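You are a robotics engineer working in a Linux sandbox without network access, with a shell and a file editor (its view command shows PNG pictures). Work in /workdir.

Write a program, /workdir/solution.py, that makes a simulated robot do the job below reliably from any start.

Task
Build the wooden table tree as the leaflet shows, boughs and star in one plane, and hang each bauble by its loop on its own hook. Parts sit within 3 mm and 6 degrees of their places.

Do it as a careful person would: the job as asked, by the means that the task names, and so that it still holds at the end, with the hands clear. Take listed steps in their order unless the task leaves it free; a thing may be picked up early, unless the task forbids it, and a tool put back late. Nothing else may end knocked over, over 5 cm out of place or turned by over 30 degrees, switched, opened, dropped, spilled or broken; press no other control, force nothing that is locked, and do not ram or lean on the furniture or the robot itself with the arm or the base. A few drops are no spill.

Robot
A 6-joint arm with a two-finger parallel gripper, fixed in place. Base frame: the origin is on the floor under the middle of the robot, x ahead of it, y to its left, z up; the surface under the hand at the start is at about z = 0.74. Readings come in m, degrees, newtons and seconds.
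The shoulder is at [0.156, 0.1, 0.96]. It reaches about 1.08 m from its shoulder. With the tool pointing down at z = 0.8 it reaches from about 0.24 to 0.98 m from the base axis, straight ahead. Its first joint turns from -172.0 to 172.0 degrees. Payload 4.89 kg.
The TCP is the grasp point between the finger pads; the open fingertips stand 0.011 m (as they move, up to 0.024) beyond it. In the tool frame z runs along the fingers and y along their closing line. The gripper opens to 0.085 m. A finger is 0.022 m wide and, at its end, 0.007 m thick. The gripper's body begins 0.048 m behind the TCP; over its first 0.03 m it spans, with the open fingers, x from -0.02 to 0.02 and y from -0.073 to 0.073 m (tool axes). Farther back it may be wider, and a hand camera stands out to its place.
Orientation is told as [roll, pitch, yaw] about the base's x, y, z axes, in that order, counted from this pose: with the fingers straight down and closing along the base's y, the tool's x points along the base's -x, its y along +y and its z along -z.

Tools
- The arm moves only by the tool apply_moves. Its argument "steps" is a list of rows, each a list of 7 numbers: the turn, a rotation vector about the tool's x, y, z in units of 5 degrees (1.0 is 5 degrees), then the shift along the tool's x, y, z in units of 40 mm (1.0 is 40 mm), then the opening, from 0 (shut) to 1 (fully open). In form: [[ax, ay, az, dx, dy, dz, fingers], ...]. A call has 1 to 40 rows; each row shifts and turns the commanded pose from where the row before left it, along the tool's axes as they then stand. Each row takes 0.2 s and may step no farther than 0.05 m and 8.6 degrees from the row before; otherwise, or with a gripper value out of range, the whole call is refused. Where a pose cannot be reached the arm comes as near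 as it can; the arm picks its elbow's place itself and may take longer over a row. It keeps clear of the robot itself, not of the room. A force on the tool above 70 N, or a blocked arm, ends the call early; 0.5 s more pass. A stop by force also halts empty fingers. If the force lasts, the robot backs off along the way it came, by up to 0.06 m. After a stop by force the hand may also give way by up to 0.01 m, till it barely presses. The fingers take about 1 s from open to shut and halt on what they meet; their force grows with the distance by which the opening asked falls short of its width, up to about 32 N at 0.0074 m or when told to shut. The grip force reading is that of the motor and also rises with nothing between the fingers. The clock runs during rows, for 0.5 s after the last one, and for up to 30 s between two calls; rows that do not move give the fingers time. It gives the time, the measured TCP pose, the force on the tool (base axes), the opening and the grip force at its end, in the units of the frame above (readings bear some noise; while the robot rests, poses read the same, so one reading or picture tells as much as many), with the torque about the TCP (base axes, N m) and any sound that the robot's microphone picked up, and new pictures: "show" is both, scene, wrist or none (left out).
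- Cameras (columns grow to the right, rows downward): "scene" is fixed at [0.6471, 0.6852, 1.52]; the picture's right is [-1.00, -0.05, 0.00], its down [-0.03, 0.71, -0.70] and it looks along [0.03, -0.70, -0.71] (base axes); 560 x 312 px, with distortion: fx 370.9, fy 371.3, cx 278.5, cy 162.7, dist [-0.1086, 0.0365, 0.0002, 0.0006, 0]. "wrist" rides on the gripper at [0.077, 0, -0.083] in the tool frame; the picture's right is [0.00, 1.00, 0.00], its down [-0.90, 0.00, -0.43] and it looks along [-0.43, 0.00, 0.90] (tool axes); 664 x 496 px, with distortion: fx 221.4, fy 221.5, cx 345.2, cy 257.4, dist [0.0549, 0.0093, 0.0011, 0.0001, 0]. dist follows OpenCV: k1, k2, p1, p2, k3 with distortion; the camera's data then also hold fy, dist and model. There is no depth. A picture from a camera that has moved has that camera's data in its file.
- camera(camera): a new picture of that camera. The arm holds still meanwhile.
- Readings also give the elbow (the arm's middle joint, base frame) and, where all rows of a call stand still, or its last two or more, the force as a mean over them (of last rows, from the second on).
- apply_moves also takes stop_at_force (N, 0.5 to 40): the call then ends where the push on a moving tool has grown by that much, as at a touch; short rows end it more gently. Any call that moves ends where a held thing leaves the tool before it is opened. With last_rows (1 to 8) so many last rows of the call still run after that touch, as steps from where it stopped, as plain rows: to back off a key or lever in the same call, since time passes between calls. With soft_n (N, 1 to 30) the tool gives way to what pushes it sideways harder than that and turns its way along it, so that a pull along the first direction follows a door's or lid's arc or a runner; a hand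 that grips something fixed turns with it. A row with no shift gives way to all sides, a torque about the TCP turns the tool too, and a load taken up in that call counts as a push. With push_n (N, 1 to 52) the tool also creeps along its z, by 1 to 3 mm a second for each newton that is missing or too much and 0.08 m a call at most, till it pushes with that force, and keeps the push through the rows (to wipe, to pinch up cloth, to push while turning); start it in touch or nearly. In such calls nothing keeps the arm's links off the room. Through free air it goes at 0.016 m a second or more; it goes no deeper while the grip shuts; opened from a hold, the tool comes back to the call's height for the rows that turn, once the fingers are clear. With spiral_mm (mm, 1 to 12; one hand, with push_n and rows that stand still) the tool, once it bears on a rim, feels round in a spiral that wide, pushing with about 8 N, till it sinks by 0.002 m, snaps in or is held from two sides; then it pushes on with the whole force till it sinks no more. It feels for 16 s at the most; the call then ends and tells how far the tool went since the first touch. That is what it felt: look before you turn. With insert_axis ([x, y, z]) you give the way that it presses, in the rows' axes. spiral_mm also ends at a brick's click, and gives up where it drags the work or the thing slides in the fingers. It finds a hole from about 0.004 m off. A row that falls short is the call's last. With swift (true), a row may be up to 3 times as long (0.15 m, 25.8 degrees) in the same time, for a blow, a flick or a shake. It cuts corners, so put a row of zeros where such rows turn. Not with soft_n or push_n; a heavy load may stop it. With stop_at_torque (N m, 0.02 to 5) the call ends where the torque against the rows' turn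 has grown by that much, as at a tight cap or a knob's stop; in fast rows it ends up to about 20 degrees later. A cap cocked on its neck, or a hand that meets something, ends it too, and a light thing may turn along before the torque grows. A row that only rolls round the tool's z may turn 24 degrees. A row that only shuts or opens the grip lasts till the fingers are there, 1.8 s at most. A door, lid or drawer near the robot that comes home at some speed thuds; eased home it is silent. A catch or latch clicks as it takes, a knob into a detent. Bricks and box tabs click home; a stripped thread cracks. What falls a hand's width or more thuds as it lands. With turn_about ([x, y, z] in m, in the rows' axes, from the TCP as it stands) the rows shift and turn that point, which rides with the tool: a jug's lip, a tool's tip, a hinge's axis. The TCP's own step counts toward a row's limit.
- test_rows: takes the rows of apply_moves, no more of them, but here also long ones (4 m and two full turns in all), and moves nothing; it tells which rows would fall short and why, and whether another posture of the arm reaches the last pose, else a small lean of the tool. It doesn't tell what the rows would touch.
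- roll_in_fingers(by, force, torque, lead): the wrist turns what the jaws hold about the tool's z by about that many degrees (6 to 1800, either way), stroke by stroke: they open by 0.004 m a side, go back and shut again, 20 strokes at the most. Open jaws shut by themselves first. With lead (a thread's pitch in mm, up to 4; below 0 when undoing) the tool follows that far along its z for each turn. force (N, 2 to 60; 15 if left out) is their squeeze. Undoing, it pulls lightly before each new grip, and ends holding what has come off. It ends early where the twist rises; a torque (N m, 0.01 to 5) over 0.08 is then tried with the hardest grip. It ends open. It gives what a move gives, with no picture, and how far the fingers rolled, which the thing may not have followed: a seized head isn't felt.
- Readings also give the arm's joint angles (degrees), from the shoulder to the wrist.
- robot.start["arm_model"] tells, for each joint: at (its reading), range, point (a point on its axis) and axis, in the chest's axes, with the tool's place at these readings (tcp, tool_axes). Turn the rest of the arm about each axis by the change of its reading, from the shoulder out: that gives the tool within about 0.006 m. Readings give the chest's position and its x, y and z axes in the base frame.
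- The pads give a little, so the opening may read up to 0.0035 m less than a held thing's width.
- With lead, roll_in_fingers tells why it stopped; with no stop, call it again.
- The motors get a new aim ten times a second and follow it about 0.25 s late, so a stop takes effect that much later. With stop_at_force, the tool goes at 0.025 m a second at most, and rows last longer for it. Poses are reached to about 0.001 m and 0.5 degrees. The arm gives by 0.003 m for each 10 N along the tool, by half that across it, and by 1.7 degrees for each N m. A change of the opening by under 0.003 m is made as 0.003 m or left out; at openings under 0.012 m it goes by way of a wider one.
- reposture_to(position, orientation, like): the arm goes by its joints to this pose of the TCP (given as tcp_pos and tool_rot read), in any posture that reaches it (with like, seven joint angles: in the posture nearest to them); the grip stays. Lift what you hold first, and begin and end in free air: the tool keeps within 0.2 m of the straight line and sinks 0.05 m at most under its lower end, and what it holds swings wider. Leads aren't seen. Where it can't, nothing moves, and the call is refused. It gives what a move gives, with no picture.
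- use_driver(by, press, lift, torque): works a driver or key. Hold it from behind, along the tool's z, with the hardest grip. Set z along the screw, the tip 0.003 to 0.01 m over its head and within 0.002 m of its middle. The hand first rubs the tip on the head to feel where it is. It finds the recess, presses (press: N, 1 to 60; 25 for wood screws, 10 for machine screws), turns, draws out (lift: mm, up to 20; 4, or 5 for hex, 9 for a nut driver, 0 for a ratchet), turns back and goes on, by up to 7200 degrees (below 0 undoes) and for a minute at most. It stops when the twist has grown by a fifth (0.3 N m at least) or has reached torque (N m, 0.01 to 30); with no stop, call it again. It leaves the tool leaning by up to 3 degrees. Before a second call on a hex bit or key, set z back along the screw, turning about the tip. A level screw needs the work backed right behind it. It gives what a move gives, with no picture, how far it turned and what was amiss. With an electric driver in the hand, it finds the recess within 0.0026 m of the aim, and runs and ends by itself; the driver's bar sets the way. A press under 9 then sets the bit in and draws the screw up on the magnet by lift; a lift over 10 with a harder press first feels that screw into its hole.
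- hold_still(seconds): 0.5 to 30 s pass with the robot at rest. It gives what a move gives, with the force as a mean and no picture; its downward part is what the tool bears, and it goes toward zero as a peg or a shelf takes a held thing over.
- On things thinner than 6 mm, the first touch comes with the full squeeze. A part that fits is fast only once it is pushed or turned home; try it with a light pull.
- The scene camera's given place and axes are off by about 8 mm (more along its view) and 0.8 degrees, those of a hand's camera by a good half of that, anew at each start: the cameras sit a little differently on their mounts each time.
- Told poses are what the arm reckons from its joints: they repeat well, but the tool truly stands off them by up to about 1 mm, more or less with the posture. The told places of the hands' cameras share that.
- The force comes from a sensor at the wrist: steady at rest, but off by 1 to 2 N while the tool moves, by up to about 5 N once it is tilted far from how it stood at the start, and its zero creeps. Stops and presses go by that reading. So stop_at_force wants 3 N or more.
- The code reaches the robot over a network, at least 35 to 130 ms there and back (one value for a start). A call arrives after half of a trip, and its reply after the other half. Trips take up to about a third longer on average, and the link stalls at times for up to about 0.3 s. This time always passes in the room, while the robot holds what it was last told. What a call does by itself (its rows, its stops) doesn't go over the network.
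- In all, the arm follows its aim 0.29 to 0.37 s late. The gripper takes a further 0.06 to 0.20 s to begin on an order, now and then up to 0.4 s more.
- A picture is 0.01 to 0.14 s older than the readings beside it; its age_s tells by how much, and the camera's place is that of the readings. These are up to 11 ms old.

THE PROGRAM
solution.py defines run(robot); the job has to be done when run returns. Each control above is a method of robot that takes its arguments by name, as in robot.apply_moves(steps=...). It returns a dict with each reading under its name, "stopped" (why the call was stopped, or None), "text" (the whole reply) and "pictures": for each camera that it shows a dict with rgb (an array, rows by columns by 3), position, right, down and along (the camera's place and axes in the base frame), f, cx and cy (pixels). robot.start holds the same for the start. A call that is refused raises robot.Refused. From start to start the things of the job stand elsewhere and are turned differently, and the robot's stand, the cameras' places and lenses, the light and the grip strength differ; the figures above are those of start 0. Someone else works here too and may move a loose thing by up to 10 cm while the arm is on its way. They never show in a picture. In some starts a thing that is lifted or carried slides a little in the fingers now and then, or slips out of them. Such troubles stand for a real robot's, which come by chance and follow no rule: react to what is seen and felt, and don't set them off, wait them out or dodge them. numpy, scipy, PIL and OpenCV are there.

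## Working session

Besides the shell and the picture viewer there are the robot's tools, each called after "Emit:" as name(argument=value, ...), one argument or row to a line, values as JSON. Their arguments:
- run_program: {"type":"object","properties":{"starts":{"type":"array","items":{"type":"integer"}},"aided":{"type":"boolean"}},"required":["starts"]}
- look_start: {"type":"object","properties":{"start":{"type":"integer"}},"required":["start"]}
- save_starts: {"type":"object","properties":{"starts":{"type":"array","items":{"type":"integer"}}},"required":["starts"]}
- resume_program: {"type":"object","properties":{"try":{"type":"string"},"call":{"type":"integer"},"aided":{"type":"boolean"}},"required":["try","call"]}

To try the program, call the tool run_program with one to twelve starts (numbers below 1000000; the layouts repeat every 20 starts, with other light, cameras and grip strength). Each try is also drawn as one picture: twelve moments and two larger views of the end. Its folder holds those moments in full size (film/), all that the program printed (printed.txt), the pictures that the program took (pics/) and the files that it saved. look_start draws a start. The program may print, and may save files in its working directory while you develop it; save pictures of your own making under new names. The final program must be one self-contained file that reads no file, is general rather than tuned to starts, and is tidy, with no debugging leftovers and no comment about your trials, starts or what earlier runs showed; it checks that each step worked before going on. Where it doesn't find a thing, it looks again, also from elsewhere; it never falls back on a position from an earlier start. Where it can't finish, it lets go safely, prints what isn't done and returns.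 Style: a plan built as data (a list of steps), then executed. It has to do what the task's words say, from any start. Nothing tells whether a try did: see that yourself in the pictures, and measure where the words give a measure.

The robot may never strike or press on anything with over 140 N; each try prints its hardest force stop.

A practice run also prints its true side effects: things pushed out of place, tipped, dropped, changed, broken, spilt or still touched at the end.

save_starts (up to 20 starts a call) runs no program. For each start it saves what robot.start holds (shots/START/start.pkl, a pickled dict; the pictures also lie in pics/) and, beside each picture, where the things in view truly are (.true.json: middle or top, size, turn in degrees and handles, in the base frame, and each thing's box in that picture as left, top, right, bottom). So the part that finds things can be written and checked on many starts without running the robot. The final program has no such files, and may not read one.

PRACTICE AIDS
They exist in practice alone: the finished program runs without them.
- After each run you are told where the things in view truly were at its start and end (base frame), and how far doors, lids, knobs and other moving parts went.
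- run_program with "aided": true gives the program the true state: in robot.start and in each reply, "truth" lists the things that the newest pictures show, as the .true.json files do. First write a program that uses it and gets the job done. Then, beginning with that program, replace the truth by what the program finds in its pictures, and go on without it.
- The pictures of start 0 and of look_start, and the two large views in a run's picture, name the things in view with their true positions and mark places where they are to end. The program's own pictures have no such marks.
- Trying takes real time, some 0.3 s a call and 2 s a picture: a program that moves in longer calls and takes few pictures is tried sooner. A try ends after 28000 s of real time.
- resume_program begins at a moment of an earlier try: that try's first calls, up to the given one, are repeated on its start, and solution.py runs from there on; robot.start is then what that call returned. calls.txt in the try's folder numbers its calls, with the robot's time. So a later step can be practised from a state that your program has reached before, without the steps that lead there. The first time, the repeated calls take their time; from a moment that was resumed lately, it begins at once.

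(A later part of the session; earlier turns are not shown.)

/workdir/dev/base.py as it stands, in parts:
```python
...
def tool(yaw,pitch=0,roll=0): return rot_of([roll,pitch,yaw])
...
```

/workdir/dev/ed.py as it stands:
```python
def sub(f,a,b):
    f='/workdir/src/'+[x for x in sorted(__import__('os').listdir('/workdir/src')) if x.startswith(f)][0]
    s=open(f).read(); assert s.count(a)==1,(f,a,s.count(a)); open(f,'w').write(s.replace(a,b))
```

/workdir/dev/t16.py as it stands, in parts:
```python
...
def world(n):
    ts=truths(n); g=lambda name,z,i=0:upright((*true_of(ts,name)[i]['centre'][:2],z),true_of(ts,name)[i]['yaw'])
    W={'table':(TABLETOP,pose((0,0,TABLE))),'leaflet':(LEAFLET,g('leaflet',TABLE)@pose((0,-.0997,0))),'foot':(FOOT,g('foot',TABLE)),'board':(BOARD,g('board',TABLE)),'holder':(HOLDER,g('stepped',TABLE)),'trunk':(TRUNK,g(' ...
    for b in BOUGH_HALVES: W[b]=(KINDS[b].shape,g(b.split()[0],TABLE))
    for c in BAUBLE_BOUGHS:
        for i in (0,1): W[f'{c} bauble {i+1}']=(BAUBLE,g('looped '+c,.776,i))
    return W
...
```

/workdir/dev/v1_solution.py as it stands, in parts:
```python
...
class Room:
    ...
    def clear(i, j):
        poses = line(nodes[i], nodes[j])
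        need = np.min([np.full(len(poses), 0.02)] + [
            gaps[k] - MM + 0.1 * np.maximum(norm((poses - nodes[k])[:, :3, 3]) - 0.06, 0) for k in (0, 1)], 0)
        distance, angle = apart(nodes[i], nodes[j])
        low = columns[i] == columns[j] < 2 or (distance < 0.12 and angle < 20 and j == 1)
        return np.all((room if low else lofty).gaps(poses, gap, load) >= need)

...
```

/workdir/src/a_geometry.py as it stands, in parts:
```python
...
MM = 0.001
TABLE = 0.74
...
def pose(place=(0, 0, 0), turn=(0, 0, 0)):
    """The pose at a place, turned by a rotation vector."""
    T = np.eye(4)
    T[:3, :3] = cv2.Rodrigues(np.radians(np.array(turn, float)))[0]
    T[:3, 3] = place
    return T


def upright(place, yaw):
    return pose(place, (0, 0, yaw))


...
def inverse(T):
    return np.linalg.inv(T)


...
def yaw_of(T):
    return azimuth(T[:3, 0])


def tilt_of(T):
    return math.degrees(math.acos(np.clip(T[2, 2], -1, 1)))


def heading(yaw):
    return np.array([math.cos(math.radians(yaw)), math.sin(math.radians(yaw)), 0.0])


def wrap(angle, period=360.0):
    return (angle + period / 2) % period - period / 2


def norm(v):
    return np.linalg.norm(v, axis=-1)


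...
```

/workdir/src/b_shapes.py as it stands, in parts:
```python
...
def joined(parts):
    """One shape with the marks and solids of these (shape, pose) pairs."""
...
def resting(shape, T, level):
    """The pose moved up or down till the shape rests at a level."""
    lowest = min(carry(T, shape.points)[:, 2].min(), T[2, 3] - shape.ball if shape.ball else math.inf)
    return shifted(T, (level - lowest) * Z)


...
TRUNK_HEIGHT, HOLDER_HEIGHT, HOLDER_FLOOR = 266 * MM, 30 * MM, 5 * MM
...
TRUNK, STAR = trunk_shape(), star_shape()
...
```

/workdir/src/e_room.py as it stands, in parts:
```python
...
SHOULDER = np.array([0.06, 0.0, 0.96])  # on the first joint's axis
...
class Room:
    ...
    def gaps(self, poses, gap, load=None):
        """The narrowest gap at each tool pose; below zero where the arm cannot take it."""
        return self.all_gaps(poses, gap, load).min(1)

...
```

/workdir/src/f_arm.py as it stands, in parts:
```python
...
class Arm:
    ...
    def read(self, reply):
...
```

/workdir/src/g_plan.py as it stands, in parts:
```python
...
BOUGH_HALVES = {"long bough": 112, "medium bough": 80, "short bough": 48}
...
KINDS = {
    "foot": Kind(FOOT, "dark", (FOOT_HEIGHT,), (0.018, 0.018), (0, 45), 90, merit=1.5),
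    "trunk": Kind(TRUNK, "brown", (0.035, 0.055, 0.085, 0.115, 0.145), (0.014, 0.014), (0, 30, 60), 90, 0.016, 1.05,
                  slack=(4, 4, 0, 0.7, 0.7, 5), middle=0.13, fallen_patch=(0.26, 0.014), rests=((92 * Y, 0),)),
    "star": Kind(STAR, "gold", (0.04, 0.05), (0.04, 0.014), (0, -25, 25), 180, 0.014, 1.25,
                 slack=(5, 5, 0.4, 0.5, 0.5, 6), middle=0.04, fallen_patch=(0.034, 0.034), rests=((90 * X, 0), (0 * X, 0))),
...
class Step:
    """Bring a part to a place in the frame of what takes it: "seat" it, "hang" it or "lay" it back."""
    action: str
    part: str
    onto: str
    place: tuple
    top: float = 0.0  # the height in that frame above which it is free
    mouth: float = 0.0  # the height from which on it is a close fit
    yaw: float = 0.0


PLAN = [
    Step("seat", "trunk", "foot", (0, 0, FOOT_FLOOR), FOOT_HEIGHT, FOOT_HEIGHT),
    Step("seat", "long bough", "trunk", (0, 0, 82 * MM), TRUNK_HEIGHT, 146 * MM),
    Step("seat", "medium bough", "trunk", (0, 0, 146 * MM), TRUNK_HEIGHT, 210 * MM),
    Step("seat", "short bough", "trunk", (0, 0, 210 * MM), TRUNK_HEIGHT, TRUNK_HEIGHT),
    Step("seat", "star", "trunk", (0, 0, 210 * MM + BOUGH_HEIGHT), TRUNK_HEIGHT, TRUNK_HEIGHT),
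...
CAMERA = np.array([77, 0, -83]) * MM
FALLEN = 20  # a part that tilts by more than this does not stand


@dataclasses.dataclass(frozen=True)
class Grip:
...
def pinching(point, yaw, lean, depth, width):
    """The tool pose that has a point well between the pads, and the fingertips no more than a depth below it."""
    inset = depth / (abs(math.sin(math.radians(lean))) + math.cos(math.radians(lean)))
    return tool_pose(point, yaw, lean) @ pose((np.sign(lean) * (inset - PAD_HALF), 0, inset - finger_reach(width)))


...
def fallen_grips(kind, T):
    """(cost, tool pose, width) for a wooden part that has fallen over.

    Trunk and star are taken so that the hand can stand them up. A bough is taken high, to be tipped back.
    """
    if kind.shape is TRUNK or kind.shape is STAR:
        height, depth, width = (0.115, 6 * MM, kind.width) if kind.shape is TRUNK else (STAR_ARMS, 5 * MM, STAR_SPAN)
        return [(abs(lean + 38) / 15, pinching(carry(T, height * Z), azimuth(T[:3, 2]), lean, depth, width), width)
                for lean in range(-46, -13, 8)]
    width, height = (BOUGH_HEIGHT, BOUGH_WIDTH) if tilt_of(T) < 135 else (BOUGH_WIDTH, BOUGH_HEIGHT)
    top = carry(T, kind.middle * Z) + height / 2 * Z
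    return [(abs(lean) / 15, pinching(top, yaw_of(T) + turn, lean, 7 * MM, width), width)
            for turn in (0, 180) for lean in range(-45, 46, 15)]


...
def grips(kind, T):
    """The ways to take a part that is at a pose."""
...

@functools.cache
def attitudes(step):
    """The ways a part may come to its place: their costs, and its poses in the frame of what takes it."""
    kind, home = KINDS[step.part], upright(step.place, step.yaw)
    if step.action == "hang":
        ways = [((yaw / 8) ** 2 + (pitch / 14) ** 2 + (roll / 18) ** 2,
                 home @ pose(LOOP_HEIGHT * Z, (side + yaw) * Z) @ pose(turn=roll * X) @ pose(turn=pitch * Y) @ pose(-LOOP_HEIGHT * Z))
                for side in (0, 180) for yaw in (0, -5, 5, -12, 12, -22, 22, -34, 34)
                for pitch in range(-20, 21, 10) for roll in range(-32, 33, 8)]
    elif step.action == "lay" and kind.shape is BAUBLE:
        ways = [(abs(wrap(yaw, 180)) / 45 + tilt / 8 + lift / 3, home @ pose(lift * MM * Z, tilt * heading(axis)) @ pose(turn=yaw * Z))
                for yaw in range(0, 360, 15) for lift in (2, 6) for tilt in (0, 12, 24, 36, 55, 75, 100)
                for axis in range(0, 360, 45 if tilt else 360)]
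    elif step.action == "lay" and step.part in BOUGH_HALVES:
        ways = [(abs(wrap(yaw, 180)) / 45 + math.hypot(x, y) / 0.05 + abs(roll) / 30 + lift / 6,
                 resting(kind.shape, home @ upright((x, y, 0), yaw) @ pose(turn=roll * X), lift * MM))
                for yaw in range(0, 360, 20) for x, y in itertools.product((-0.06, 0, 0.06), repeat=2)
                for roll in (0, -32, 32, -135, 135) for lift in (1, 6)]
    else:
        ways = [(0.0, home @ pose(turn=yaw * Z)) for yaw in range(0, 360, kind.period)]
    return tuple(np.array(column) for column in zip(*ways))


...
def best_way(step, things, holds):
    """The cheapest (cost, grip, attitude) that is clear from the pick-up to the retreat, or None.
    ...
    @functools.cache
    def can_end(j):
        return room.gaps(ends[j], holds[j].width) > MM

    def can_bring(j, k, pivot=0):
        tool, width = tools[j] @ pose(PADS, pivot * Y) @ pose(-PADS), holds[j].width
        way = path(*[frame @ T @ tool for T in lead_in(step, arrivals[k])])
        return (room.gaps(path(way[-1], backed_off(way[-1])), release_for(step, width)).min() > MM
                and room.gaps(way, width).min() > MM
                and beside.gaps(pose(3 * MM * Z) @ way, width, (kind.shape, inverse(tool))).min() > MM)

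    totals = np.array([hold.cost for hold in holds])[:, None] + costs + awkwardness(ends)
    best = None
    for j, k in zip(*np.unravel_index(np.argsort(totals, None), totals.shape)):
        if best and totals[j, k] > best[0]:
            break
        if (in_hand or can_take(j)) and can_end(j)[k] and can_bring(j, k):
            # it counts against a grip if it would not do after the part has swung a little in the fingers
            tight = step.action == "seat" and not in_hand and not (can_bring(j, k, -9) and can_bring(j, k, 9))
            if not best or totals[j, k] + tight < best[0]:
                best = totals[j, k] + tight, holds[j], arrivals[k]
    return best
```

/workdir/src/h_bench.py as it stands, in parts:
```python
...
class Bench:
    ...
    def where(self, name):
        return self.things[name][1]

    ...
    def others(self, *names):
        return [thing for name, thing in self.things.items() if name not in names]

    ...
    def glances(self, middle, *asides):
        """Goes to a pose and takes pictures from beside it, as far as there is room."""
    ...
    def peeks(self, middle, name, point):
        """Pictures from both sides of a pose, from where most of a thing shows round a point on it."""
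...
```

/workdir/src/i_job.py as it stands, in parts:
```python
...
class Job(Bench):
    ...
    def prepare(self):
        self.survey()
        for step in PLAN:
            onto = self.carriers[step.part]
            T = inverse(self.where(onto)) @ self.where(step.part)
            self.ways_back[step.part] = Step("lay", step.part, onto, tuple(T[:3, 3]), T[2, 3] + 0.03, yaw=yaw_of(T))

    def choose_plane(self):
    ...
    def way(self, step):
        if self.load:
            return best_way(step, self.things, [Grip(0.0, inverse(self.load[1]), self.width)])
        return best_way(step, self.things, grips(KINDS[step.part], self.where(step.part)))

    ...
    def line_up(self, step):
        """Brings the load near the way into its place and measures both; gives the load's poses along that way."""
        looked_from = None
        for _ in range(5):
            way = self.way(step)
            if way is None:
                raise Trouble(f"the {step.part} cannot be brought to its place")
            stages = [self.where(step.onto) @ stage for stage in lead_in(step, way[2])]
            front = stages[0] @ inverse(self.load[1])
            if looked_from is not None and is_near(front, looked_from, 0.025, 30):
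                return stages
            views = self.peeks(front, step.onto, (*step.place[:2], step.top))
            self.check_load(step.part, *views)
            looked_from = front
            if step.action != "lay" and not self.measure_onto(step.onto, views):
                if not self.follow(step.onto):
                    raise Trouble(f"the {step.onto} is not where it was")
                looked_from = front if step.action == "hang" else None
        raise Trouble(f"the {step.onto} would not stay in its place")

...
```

View /workdir/v/a.png

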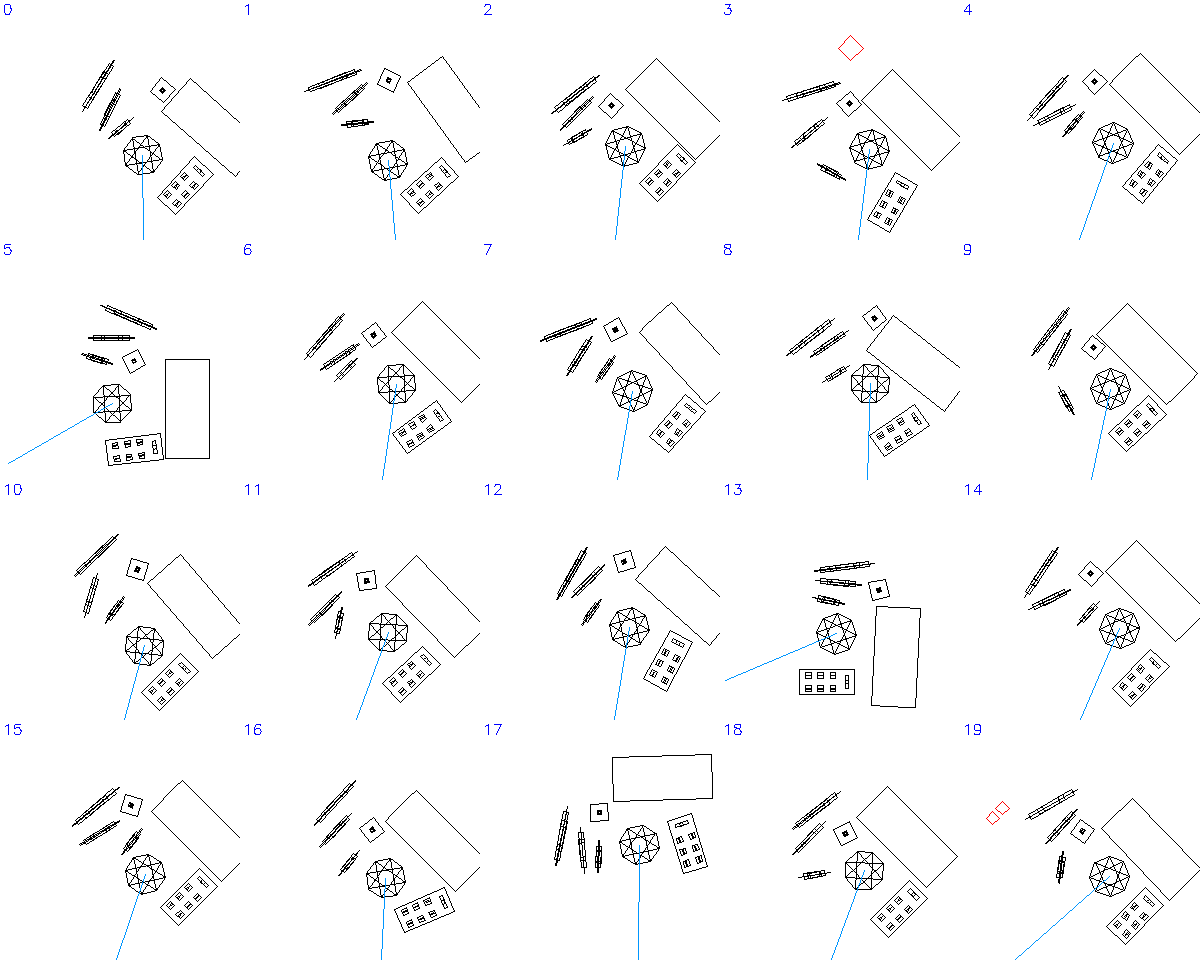

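```bash
cd /workdir && python3 - <<'E'
exec(open('dev/ed.py').read())
sub('g_','''    yaw: float = 0.0


PLAN''','''    yaw: float = 0.0
    ground: tuple = ()  # the corners of the ground that the job's things take up


PLAN''')
sub('g_','''@functools.cache
def attitudes(step):''','''def outside(corners, points):
    """How far points lie outside the ground between some corners."""
    edges = ConvexHull(np.array(corners)).equations
    return np.max(points[..., :2] @ edges[:, :2].T + edges[:, 2], -1)


def tippings(step):
    """(cost, pose) in which to put a bough down, so that it stands, falls upright or falls from its top onto its side.

    Only the ground between the job's things and the robot is known to be free for it and for the leaning hand.
    """
    kind, home, asides = KINDS[step.part], upright(step.place, step.yaw), np.arange(-12, 13) * 0.03
    places = home @ np.array([upright((x, y, 0), yaw) for x in asides for y in asides for yaw in range(0, 360, 20)])
    tips = [(places @ pose(side * kind.patch[0] / 2 * X))[:, :3, 3] for side in (-1, 1)]
    places = places[outside(step.ground, np.array(tips)).max(0) < 0.01]
    ways = []
    for roll in (0, -32, 32, -135, 135):
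        hands = (places @ pose(np.sign(roll) * 0.15 * Y))[:, :3, 3]
        strays = np.maximum(outside((*step.ground, SHOULDER[:2]), hands), 0)
        costs = abs(roll) / 30 + norm((places - home)[:, :3, 3]) / 0.1 + strays / 0.01
        ways += zip(costs, places @ resting(kind.shape, pose(turn=roll * X), 6 * MM))
    return ways


@functools.cache
def attitudes(step):''')
s=open('src/g_plan.py').read()
a=s.index('        ways = [(abs(wrap(yaw, 180)) / 45 + math.hypot'); b=s.index('    else:\n        ways = [(0.0, home')
open('src/g_plan.py','w').write(s[:a]+'        ways = tippings(step)\n'+s[b:])
sub('g_','''        return room.gaps(ends[j], holds[j].width) > MM
''','''        clear = room.gaps(ends[j], holds[j].width) > MM
        if clear.any() and step.onto == "table":
            clear[clear] = beside.gaps(ends[j][clear], holds[j].width, (kind.shape, inverse(tools[j]))) > 8 * MM
        return clear
''')
sub('i_','''        for step in PLAN:
            onto = self.carriers[step.part]
            T = inverse(self.where(onto)) @ self.where(step.part)
            self.ways_back[step.part] = Step("lay", step.part, onto, tuple(T[:3, 3]), T[2, 3] + 0.03, yaw=yaw_of(T))
''','''        spread = joined(self.others()).points[:, :2]
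        ground = tuple(map(tuple, spread[ConvexHull(spread).vertices]))
        for step in PLAN:
            onto = self.carriers[step.part]
            T = inverse(self.where(onto)) @ self.where(step.part)
            self.ways_back[step.part] = Step("lay", step.part, onto, tuple(T[:3, 3]), T[2, 3] + 0.03, yaw=yaw_of(T), ground=ground)
''')
sub('i_','''            views = self.peeks(front, step.onto, (*step.place[:2], step.top))
''','''            views = self.glances(front, 0.0) if step.action == "lay" else self.peeks(front, step.onto, (*step.place[:2], step.top))
''')
E
cat > dev/t58.py <<'E'
exec(open('/workdir/dev/t16.py').read().split("if __name__")[0])
rng=np.random.default_rng(int(sys.argv[1])); ims=[]
for n in range(int(sys.argv[1]),20,2):
  W0=world(n); spread=joined(W0.values()).points[:,:2]; ground=tuple(map(tuple,spread[ConvexHull(spread).vertices])); out=f'{n:2d}'
  W=dict(W0); W['trunk']=(TRUNK,W['foot'][1]@pose(PLAN[0].place))
  for s in PLAN[1:4]:
    k=KINDS[s.part]; T0=W[s.part][1]; back=Step('lay',s.part,'table',(*T0[:2,3],0.),.03,yaw=yaw_of(T0),ground=ground); t=time.time()
    T=resting(k.shape,T0@upright((0,rng.uniform(-.02,.02),0),rng.uniform(-15,15))@pose(turn=rng.choice([-90,90])*X),TABLE)
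    w=best_way(back,dict(W,**{s.part:(k.shape,T)}),grips(k,T))
    if w is None: out+=' | none'
    else:
        A=W['table'][1]@w[2]; U=upright((*A[:2,3],TABLE),yaw_of(A)); U=U@pose((0,np.sign(A[2,1])*.002,0))
        w2=best_way(s,dict(W,**{s.part:(k.shape,U)}),grips(k,U)); H=(A@w[1].tool@pose((0,0,-.12)))[:3,3]
        out+=f" | {w[0]:4.1f} d{norm((A-T0)[:2,3])*1000:3.0f} y{wrap(yaw_of(A)-yaw_of(T0),180):3.0f} out{1000*outside((*ground,SHOULDER[:2]),H):4.0f} next {'None' if w2 is None else round(w2[0],1)} {time.time()-t:.0f}s"
    W[s.part]=(k.shape,W['trunk'][1]@pose(s.place))
  print(out,flush=True)
E
python3 dev/t58.py 0 > /tmp/o0 & python3 dev/t58.py 1 > /tmp/o1; wait; sort -n /tmp/o0 /tmp/o1
```

```text
 0 |  5.9 d 30 y 20 out  56 next 2.7 18s |  1.7 d 60 y 20 out-161 next 0.9 10s |  7.9 d 30 y 80 out -17 next 0.2 8s
 1 |  4.0 d283 y 40 out-162 next 1.6 15s |  1.1 d  0 y-80 out -57 next 0.7 15s |  1.1 d  0 y-80 out-162 next 3.8 25s
 2 |  8.0 d342 y-80 out -41 next 0.8 14s |  3.2 d  0 y-80 out  -7 next 0.6 28s |  2.1 d  0 y  0 out -17 next 0.2 14s
 4 |  4.7 d256 y-20 out-119 next 0.7 23s |  2.0 d 85 y-60 out-103 next 0.5 18s |  2.1 d  0 y-20 out-184 next 0.1 16s
 6 |  4.3 d323 y-80 out -31 next 0.8 17s |  1.6 d 42 y-60 out -80 next 0.6 17s |  1.1 d  0 y 40 out -44 next 0.1 15s
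 8 |  4.8 d365 y-80 out -34 next 0.7 22s |  2.1 d  0 y-60 out -84 next 0.5 21s |  6.6 d  0 y-80 out -38 next 0.1 19s
10 |  2.4 d124 y 20 out-113 next 0.7 10s |  2.0 d 95 y 60 out-132 next 0.5 25s |  2.1 d  0 y 20 out -53 next 3.8 13s
12 |  4.8 d366 y 80 out -46 next 0.8 20s |  2.4 d 30 y-80 out -62 next 0.5 13s |  2.1 d  0 y  0 out -39 next 0.1 18s
14 |  3.2 d201 y-40 out-145 next 0.8 19s |  1.1 d  0 y 20 out-158 next 0.5 18s | none
16 | none |  1.6 d 42 y-80 out -37 next 2.6 10s |  2.1 d  0 y  0 out -10 next 0.3 9s
18 |  6.5 d190 y 60 out -53 next 0.8 21s |  1.8 d 60 y-80 out -33 next 0.5 19s |  1.1 d  0 y 20 out -39 next 0.1 27sbash:  9993 Killed                     python3 dev/t58.py 1 > /tmp/o1
```

```bash
cd /workdir && python3 - <<'E'
exec(open('dev/ed.py').read())
sub('g_','''    def can_end(j):
        clear = room.gaps(ends[j], holds[j].width) > MM
        if clear.any() and step.onto == "table":
            clear[clear] = beside.gaps(ends[j][clear], holds[j].width, (kind.shape, inverse(tools[j]))) > 8 * MM
        return clear
''','''    def can_end(j, batch):
        poses = ends[j, batch * BATCH:][:BATCH]
        clear = poses[:, 2, 2] < 0
        for around, load, margin in ((room, None, MM), (beside, (kind.shape, inverse(tools[j])), 8 * MM * (step.onto == "table"))):
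            if clear.any() and margin:
                clear[clear] = around.gaps(poses[clear], holds[j].width, load) > margin
        return clear
''')
sub('g_','can_end(j)[k] and','can_end(j, k // BATCH)[k % BATCH] and')
sub('g_','''    return tuple(np.array(column) for column in zip(*ways))''','''    return tuple(np.array(column) for column in zip(*sorted(ways, key=lambda way: way[0])))''')
sub('g_','''FALLEN = 20  # a part that tilts by more than this does not stand
''','''FALLEN = 20  # a part that tilts by more than this does not stand
BATCH = 64  # how many poses are checked at a time
''')
sub('g_','"""The ways a part may come to its place: their costs, and its poses in the frame of what takes it."""','"""The ways a part may come to its place, cheapest first: their costs, and its poses in the frame of what takes it."""')
E
sed -i "s/if w is None: out+=' | none'/if w is None: out+=f\" | none {time.time()-t:.0f}s in-hand {best_way(back,{a:b for a,b in W.items() if a!=s.part},grips(k,T)) is not None}\"/" dev/t58.py
python3 dev/t58.py 0 > /tmp/o0 & python3 dev/t58.py 1 > /tmp/o1; wait; sort -n /tmp/o0 /tmp/o1
```

```text
 0 |  5.9 d 30 y 20 out  56 next 2.7 7s |  1.7 d 60 y 20 out-161 next 0.9 1s |  7.9 d 30 y 80 out -17 next 0.2 3s
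 1 |  4.0 d283 y 40 out-162 next 1.6 3s |  1.1 d  0 y-80 out -57 next 0.7 1s |  1.1 d  0 y-80 out-162 next 3.8 1s
 2 |  8.0 d342 y-80 out -41 next 0.8 4s |  3.2 d  0 y-80 out  -7 next 0.6 3s |  2.1 d  0 y  0 out -17 next 0.2 1s
 3 | none 0s in-hand True |  1.7 d 60 y-60 out -37 next 0.6 1s |  1.1 d  0 y-80 out-208 next 0.1 1s
 4 |  4.7 d256 y-20 out-119 next 0.7 3s |  2.0 d 85 y-60 out-103 next 0.5 1s |  2.1 d  0 y-20 out-184 next 0.1 1s
 5 |  8.9 d335 y-20 out -56 next 0.8 6s |  1.2 d  0 y-80 out -24 next 0.5 1s |  2.1 d  0 y 20 out -19 next 0.1 0s
 6 |  4.3 d323 y-80 out -31 next 0.8 3s |  1.6 d 42 y-60 out -80 next 0.6 1s |  1.1 d  0 y 40 out -44 next 0.1 0s
 7 |  5.5 d 95 y 60 out  -0 next 3.3 6s |  1.1 d  0 y 20 out -36 next 0.7 1s |  6.5 d  0 y 60 out-106 next 0.2 2s
 8 |  4.8 d365 y-80 out -34 next 0.7 5s |  2.1 d  0 y-60 out -84 next 0.5 1s |  6.6 d  0 y-80 out -38 next 0.1 4s
 9 |  4.4 d228 y 40 out -51 next 0.7 3s |  1.9 d 85 y  0 out -43 next 0.5 1s |  1.4 d 30 y-60 out -35 next 0.1 0s
10 |  2.4 d124 y 20 out-113 next 0.7 1s |  2.0 d 95 y 60 out-132 next 0.5 1s |  2.1 d  0 y 20 out -53 next 3.8 1s
11 |  3.5 d240 y 20 out-142 next 0.7 2s |  1.8 d 67 y-80 out -27 next 0.5 1s |  1.1 d  0 y-40 out -63 next 0.1 0s
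12 |  4.8 d366 y 80 out -46 next 0.8 4s |  2.4 d 30 y-80 out -62 next 0.5 1s |  2.1 d  0 y  0 out -39 next 0.1 1s
13 |  4.8 d 30 y  0 out  75 next 0.9 4s |  6.6 d  0 y-60 out -10 next 0.6 4s | none 0s in-hand True
14 |  3.2 d201 y-40 out-145 next 0.8 2s |  1.1 d  0 y 20 out-158 next 0.5 1s | none 0s in-hand True
15 |  5.9 d 30 y 20 out  56 next 1.1 5s |  1.1 d  0 y 80 out-134 next 0.4 1s |  2.2 d  0 y-40 out-120 next 0.2 0s
16 | none 0s in-hand True |  1.6 d 42 y-80 out -37 next 2.6 1s |  2.1 d  0 y  0 out -10 next 0.3 1s
17 |  4.6 d  0 y  0 out 105 next 0.8 4s |  1.4 d 30 y-60 out-105 next 0.5 1s |  1.1 d  0 y-40 out-196 next 0.1 1s
18 |  6.5 d190 y 60 out -53 next 0.8 7s |  1.8 d 60 y-80 out -33 next 0.5 1s |  1.1 d  0 y 20 out -39 next 0.1 1s
19 |  5.3 d 67 y 40 out  18 next 4.6 3s |  1.4 d 30 y-20 out-180 next 0.5 1s |  1.1 d  0 y-40 out-258 next 0.1 0s
```

```bash
cd /workdir && python3 - <<'E'
exec(open('dev/ed.py').read())
sub('g_','costs = abs(roll) / 30 + norm','costs = (roll / 30) ** 2 + norm')
sub('g_','''    return [(abs(lean) / 15, pinching(top, yaw_of(T) + turn, lean, 7 * MM, width), width)
            for turn in (0, 180) for lean in range(-45, 46, 15)]
''','''    ways = []
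    for yaw, lean, roll in itertools.product((yaw_of(T), yaw_of(T) + 180), range(-45, 46, 15), (0, -10, 10, -18, 18)):
        tool = pinching((0, 0, 0), yaw, lean, (8 + 0.2 * abs(roll)) * MM, width)
        ways.append((abs(lean) / 15 + abs(roll) / 5, pose(top, roll * heading(yaw)) @ tool, width))
    return ways
''')
E
python3 dev/t58.py 0 > /tmp/o0 & python3 dev/t58.py 1 > /tmp/o1; wait; sort -n /tmp/o0 /tmp/o1
```

```text
 0 | 21.6 d 30 y 20 out  56 next 2.7 18s |  1.7 d 60 y 20 out-160 next 0.9 1s |  4.2 d  0 y 40 out -45 next 3.8 1s
 1 |  4.0 d283 y 40 out-163 next 1.6 2s |  1.2 d  0 y-80 out -58 next 0.7 1s |  1.2 d  0 y-80 out-163 next 3.8 1s
 2 | 23.8 d342 y-80 out -41 next 0.8 13s |  4.4 d256 y-80 out -22 next 1.2 7s |  2.2 d  0 y  0 out -16 next 0.2 1s
 3 |  4.9 d 60 y-40 out -56 next 5.7 3s |  1.8 d 60 y-60 out -38 next 0.6 1s |  1.2 d  0 y-80 out-208 next 0.1 1s
 4 |  4.7 d256 y-20 out-120 next 0.7 4s |  2.1 d 85 y-60 out-103 next 0.5 1s |  2.2 d  0 y 40 out -72 next 0.1 1s
 5 | 24.7 d335 y-20 out -57 next 0.8 12s |  1.3 d  0 y-80 out -25 next 0.5 1s |  2.2 d  0 y 20 out -18 next 0.1 1s
 6 |  4.4 d323 y-80 out -32 next 0.8 4s |  1.9 d 67 y-80 out -92 next 1.3 2s |  1.2 d  0 y 40 out -44 next 0.1 1s
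 7 | 21.3 d 95 y 60 out  -1 next 3.3 28s |  1.2 d  0 y 20 out -37 next 0.7 1s |  4.2 d  0 y-20 out-110 next 0.1 1s
 8 |  4.8 d365 y-80 out -35 next 0.7 6s |  2.2 d  0 y-60 out -84 next 0.5 1s |  3.2 d  0 y 40 out -87 next 0.1 1s
 9 |  4.5 d228 y 40 out -52 next 0.7 3s |  2.0 d 85 y  0 out -44 next 0.5 1s |  1.4 d 30 y-60 out -36 next 0.1 1s
10 |  2.5 d124 y 20 out-113 next 0.7 1s |  2.1 d 85 y  0 out -29 next 1.1 1s |  2.2 d  0 y 20 out -54 next 3.8 1s
11 |  3.6 d240 y 20 out-143 next 0.7 2s |  1.9 d 67 y-80 out -27 next 0.5 1s |  1.2 d  0 y-40 out -64 next 0.1 1s
12 |  4.8 d366 y 80 out -46 next 0.8 5s |  2.5 d 30 y-80 out -63 next 0.5 1s |  2.2 d  0 y  0 out -39 next 0.1 1s
13 | 16.0 d  0 y  0 out 103 next 0.8 22s |  4.5 d 30 y 40 out-151 next 1.2 3s | none 1s in-hand True
14 |  3.1 d190 y-40 out-168 next 1.6 2s |  1.2 d  0 y 20 out-158 next 0.5 1s | 25.3 d  0 y 40 out-158 next 2.6 6s
15 | 21.6 d 30 y 20 out  56 next 1.1 23s |  1.2 d  0 y-60 out -33 next 0.5 1s |  2.2 d  0 y-40 out-121 next 0.2 1s
16 | 28.2 d391 y-80 out -58 next 0.8 4s |  2.5 d 30 y-60 out -16 next 0.5 2s |  2.2 d  0 y  0 out -10 next 0.3 1s
17 | 11.4 d 30 y 20 out  67 next 1.2 25s |  1.5 d 30 y-60 out-105 next 0.5 1s |  1.2 d  0 y-40 out-196 next 0.1 1s
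18 | 22.2 d190 y 60 out -54 next 0.8 23s |  1.8 d 60 y-80 out -34 next 0.5 1s |  1.2 d  0 y 20 out -40 next 0.1 1s
19 | 12.5 d 85 y 40 out  14 next 0.8 14s |  1.5 d 30 y-20 out-180 next 0.5 1s |  1.1 d  0 y-40 out-259 next 0.1 1s
```

```bash
cd /workdir && cp src/g_plan.py /tmp/g_hull.py && cp src/i_job.py /tmp/i_hull.py && python3 - <<'E'
exec(open('dev/ed.py').read())
s=open('src/g_plan.py').read()
a=s.index('def outside('); b=s.index('@functools.cache\ndef attitudes')
open('src/g_plan.py','w').write(s[:a]+s[b:])
sub('g_','''    ground: tuple = ()  # the corners of the ground that the job's things take up
''','')
sub('g_','''        ways = tippings(step)
''','''        ways = [(math.hypot(x, y) / 0.02 + (roll / 25) ** 2,
                 resting(kind.shape, upright((x, y, 0), yaw) @ pose(turn=roll * X), step.place[2] + 4 * MM))
                for yaw in range(0, 360, 10) for x, y in itertools.product((-0.016, 0, 0.016), repeat=2)
                for roll in (0, -22, 22, -32, 32, -135, 135)]
''')
sub('g_','''        poses = ends[j, batch * BATCH:][:BATCH]
        clear = poses[:, 2, 2] < 0
        for around, load, margin in ((room, None, MM), (beside, (kind.shape, inverse(tools[j])), 8 * MM * (step.onto == "table"))):
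            if clear.any() and margin:
                clear[clear] = around.gaps(poses[clear], holds[j].width, load) > margin
        return clear
''','''        return room.gaps(ends[j, batch * BATCH:][:BATCH], holds[j].width) > MM
''')
sub('i_','''        spread = joined(self.others()).points[:, :2]
        ground = tuple(map(tuple, spread[ConvexHull(spread).vertices]))
        for step in PLAN:
            onto = self.carriers[step.part]
            T = inverse(self.where(onto)) @ self.where(step.part)
            self.ways_back[step.part] = Step("lay", step.part, onto, tuple(T[:3, 3]), T[2, 3] + 0.03, yaw=yaw_of(T), ground=ground)
''','''        for step in PLAN:
            onto = self.carriers[step.part]
            T = inverse(self.where(onto)) @ self.where(step.part)
            if step.part in BOUGH_HALVES:
                onto, T = "holder", pose(HOLDER_HEIGHT * Z)
            self.ways_back[step.part] = Step("lay", step.part, onto, tuple(T[:3, 3]), T[2, 3] + 0.03, yaw=yaw_of(T))
''')
E
cat > dev/t58.py <<'E'
exec(open('/workdir/dev/t16.py').read().split("if __name__")[0])
rng=np.random.default_rng(int(sys.argv[1])); ims=[]
for n in range(int(sys.argv[1]),20,2):
  W0=world(n); out=f'{n:2d}'
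  W=dict(W0); W['trunk']=(TRUNK,W['foot'][1]@pose(PLAN[0].place,rng.choice([0,90])*Z))
  for s in PLAN[1:4]:
    k=KINDS[s.part]; T0=W[s.part][1]; back=Step('lay',s.part,'holder',(0,0,.03),.06); t=time.time()
    T=resting(k.shape,T0@upright((0,rng.uniform(-.02,.02),0),rng.uniform(-15,15))@pose(turn=rng.choice([-90,90])*X),TABLE)
    w=best_way(back,dict(W,**{s.part:(k.shape,T)}),grips(k,T))
    if w is None: out+=f" | none {time.time()-t:.0f}s in-hand {best_way(back,{a:b for a,b in W.items() if a!=s.part},grips(k,T)[:1]) is not None}"
    else:
        A=W['holder'][1]@w[2]; U=upright((*A[:2,3],TABLE+.03),yaw_of(A))
        w2=best_way(s,dict(W,**{s.part:(k.shape,U)}),grips(k,U))
        out+=f" | {w[0]:4.1f} roll {tilt_of(A):3.0f} next {'None' if w2 is None else round(w2[0],1)} {time.time()-t:.0f}s"
    W[s.part]=(k.shape,W['trunk'][1]@pose(s.place))
  print(out,flush=True)
E
python3 dev/t58.py 0 > /tmp/o0 & python3 dev/t58.py 1 > /tmp/o1; wait; sort -n /tmp/o0 /tmp/o1
```

```text
 0 | 31.3 roll 135 next 3.7 11s | 31.4 roll 135 next 3.7 6s | 33.4 roll 135 next 2.7 7s
 1 |  1.7 roll  32 next 0.8 1s | 29.2 roll 135 next 1.5 16s | 29.2 roll 135 next 0.1 14s
 2 |  1.7 roll  32 next 1.6 1s |  3.5 roll  32 next 1.2 2s |  1.7 roll  32 next 2.2 1s
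 3 | 32.8 roll 135 next 1.9 3s |  1.7 roll  32 next 4.7 1s |  1.7 roll  32 next 4.1 1s
 4 |  1.7 roll  32 next 3.1 1s |  1.7 roll  32 next 2.6 1s |  1.7 roll  32 next 0.2 0s
 5 |  1.7 roll  32 next 1.3 1s |  1.7 roll  32 next 0.9 0s |  2.7 roll  32 next 0.2 0s
 6 |  1.7 roll  32 next 2.1 1s |  2.5 roll  32 next 3.8 2s | 29.2 roll 135 next 4.0 14s
 7 |  1.7 roll  32 next 4.3 1s |  1.7 roll  32 next 3.8 1s |  6.5 roll  32 next 0.8 2s
 8 | none 15s in-hand False | none 14s in-hand False | none 11s in-hand False
 9 |  1.7 roll  32 next 1.2 1s |  2.5 roll  32 next 0.7 1s |  3.6 roll  32 next 3.8 2s
10 |  1.7 roll  32 next 3.3 1s |  2.5 roll  32 next 3.2 1s | 30.3 roll 135 next 0.3 6s
11 |  1.7 roll  32 next 5.7 2s |  1.7 roll  32 next 4.6 2s |  1.7 roll  32 next 0.6 0s
12 |  1.7 roll  32 next 5.7 2s |  2.9 roll  32 next 1.5 2s |  4.9 roll  32 next 0.1 3s
13 | none 0s in-hand True |  4.5 roll  32 next 2.0 3s | none 2s in-hand False
14 |  1.7 roll  32 next 1.6 1s |  1.7 roll  32 next 1.6 1s |  2.7 roll  32 next 0.1 0s
15 |  1.7 roll  32 next 3.1 1s |  1.7 roll  32 next 2.4 1s |  2.7 roll  32 next 0.1 0s
16 |  4.7 roll  32 next None 3s |  1.7 roll  32 next None 2s |  3.5 roll  32 next None 2s
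17 |  1.7 roll  32 next 0.9 1s |  1.6 roll  32 next 0.5 0s |  1.6 roll  32 next 2.8 1s
18 |  1.7 roll  32 next 0.8 1s |  1.7 roll  32 next 0.5 1s |  1.7 roll  32 next 2.2 1s
19 |  1.7 roll  32 next 0.8 1s |  1.7 roll  32 next 0.5 1s |  1.7 roll  32 next 0.1 1s
```

```bash
cd /workdir; wc -l src/*.py; ls dev backup; ls /tmp/*.py
```

```text
  103 src/a_geometry.py
  201 src/b_shapes.py
  227 src/c_vision.py
   46 src/d_calibration.py
  156 src/d_finding.py
  155 src/e_room.py
   67 src/f_arm.py
  231 src/g_plan.py
  204 src/h_bench.py
  384 src/i_job.py
 1774 total
backup:
v2.py
v3.py
v4.py
v5.py

dev:
base.py
cal0.py
db.sh
di.sh
e1.py
e2.py
ed.py
eye0.npy
harness.py
inject.py
inject2.py
lay.py
meas0.py
meas1.py
mont.py
mounts.pkl
noway.py
replay.py
show.py
sup.py
t1.py
t10.py
t11.py
t12.py
t13.py
t14.py
t15.py
t16.py
t17.py
t18.py
t19.py
t2.py
t20.py
t21.py
t22.py
t23.py
t24.py
t25.py
t26.py
t27.py
t28.py
t29.py
t3.py
t30.py
t31.py
t32.py
t33.py
t34.py
t35.py
t36.py
t37.py
t38.py
t39.py
t4.py
t40.py
t41.py
t42.py
t43.py
t44.py
t45.py
t46.py
t47.py
t48.py
t49.py
t5.py
t50.py
t51.py
t52.py
t53.py
t54.py
t55.py
t56.py
t57.py
t58.py
t6.py
t7.py
t8.py
t9.py
tools.py
tr.sh
v1_solution.py
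vis0.py
x1.py
x2.py
x3.py
x4.py
x5.py
x6.py
x7.py
x8.py
x9.py
x_common.py
xb.sh
/tmp/a.py
/tmp/e.py
/tmp/e_room_old.py
/tmp/f.py
/tmp/g_hull.py
/tmp/i_hull.py
/tmp/lay.py
/tmp/q.py
/tmp/s.py
/tmp/sc.py
/tmp/v.py
```

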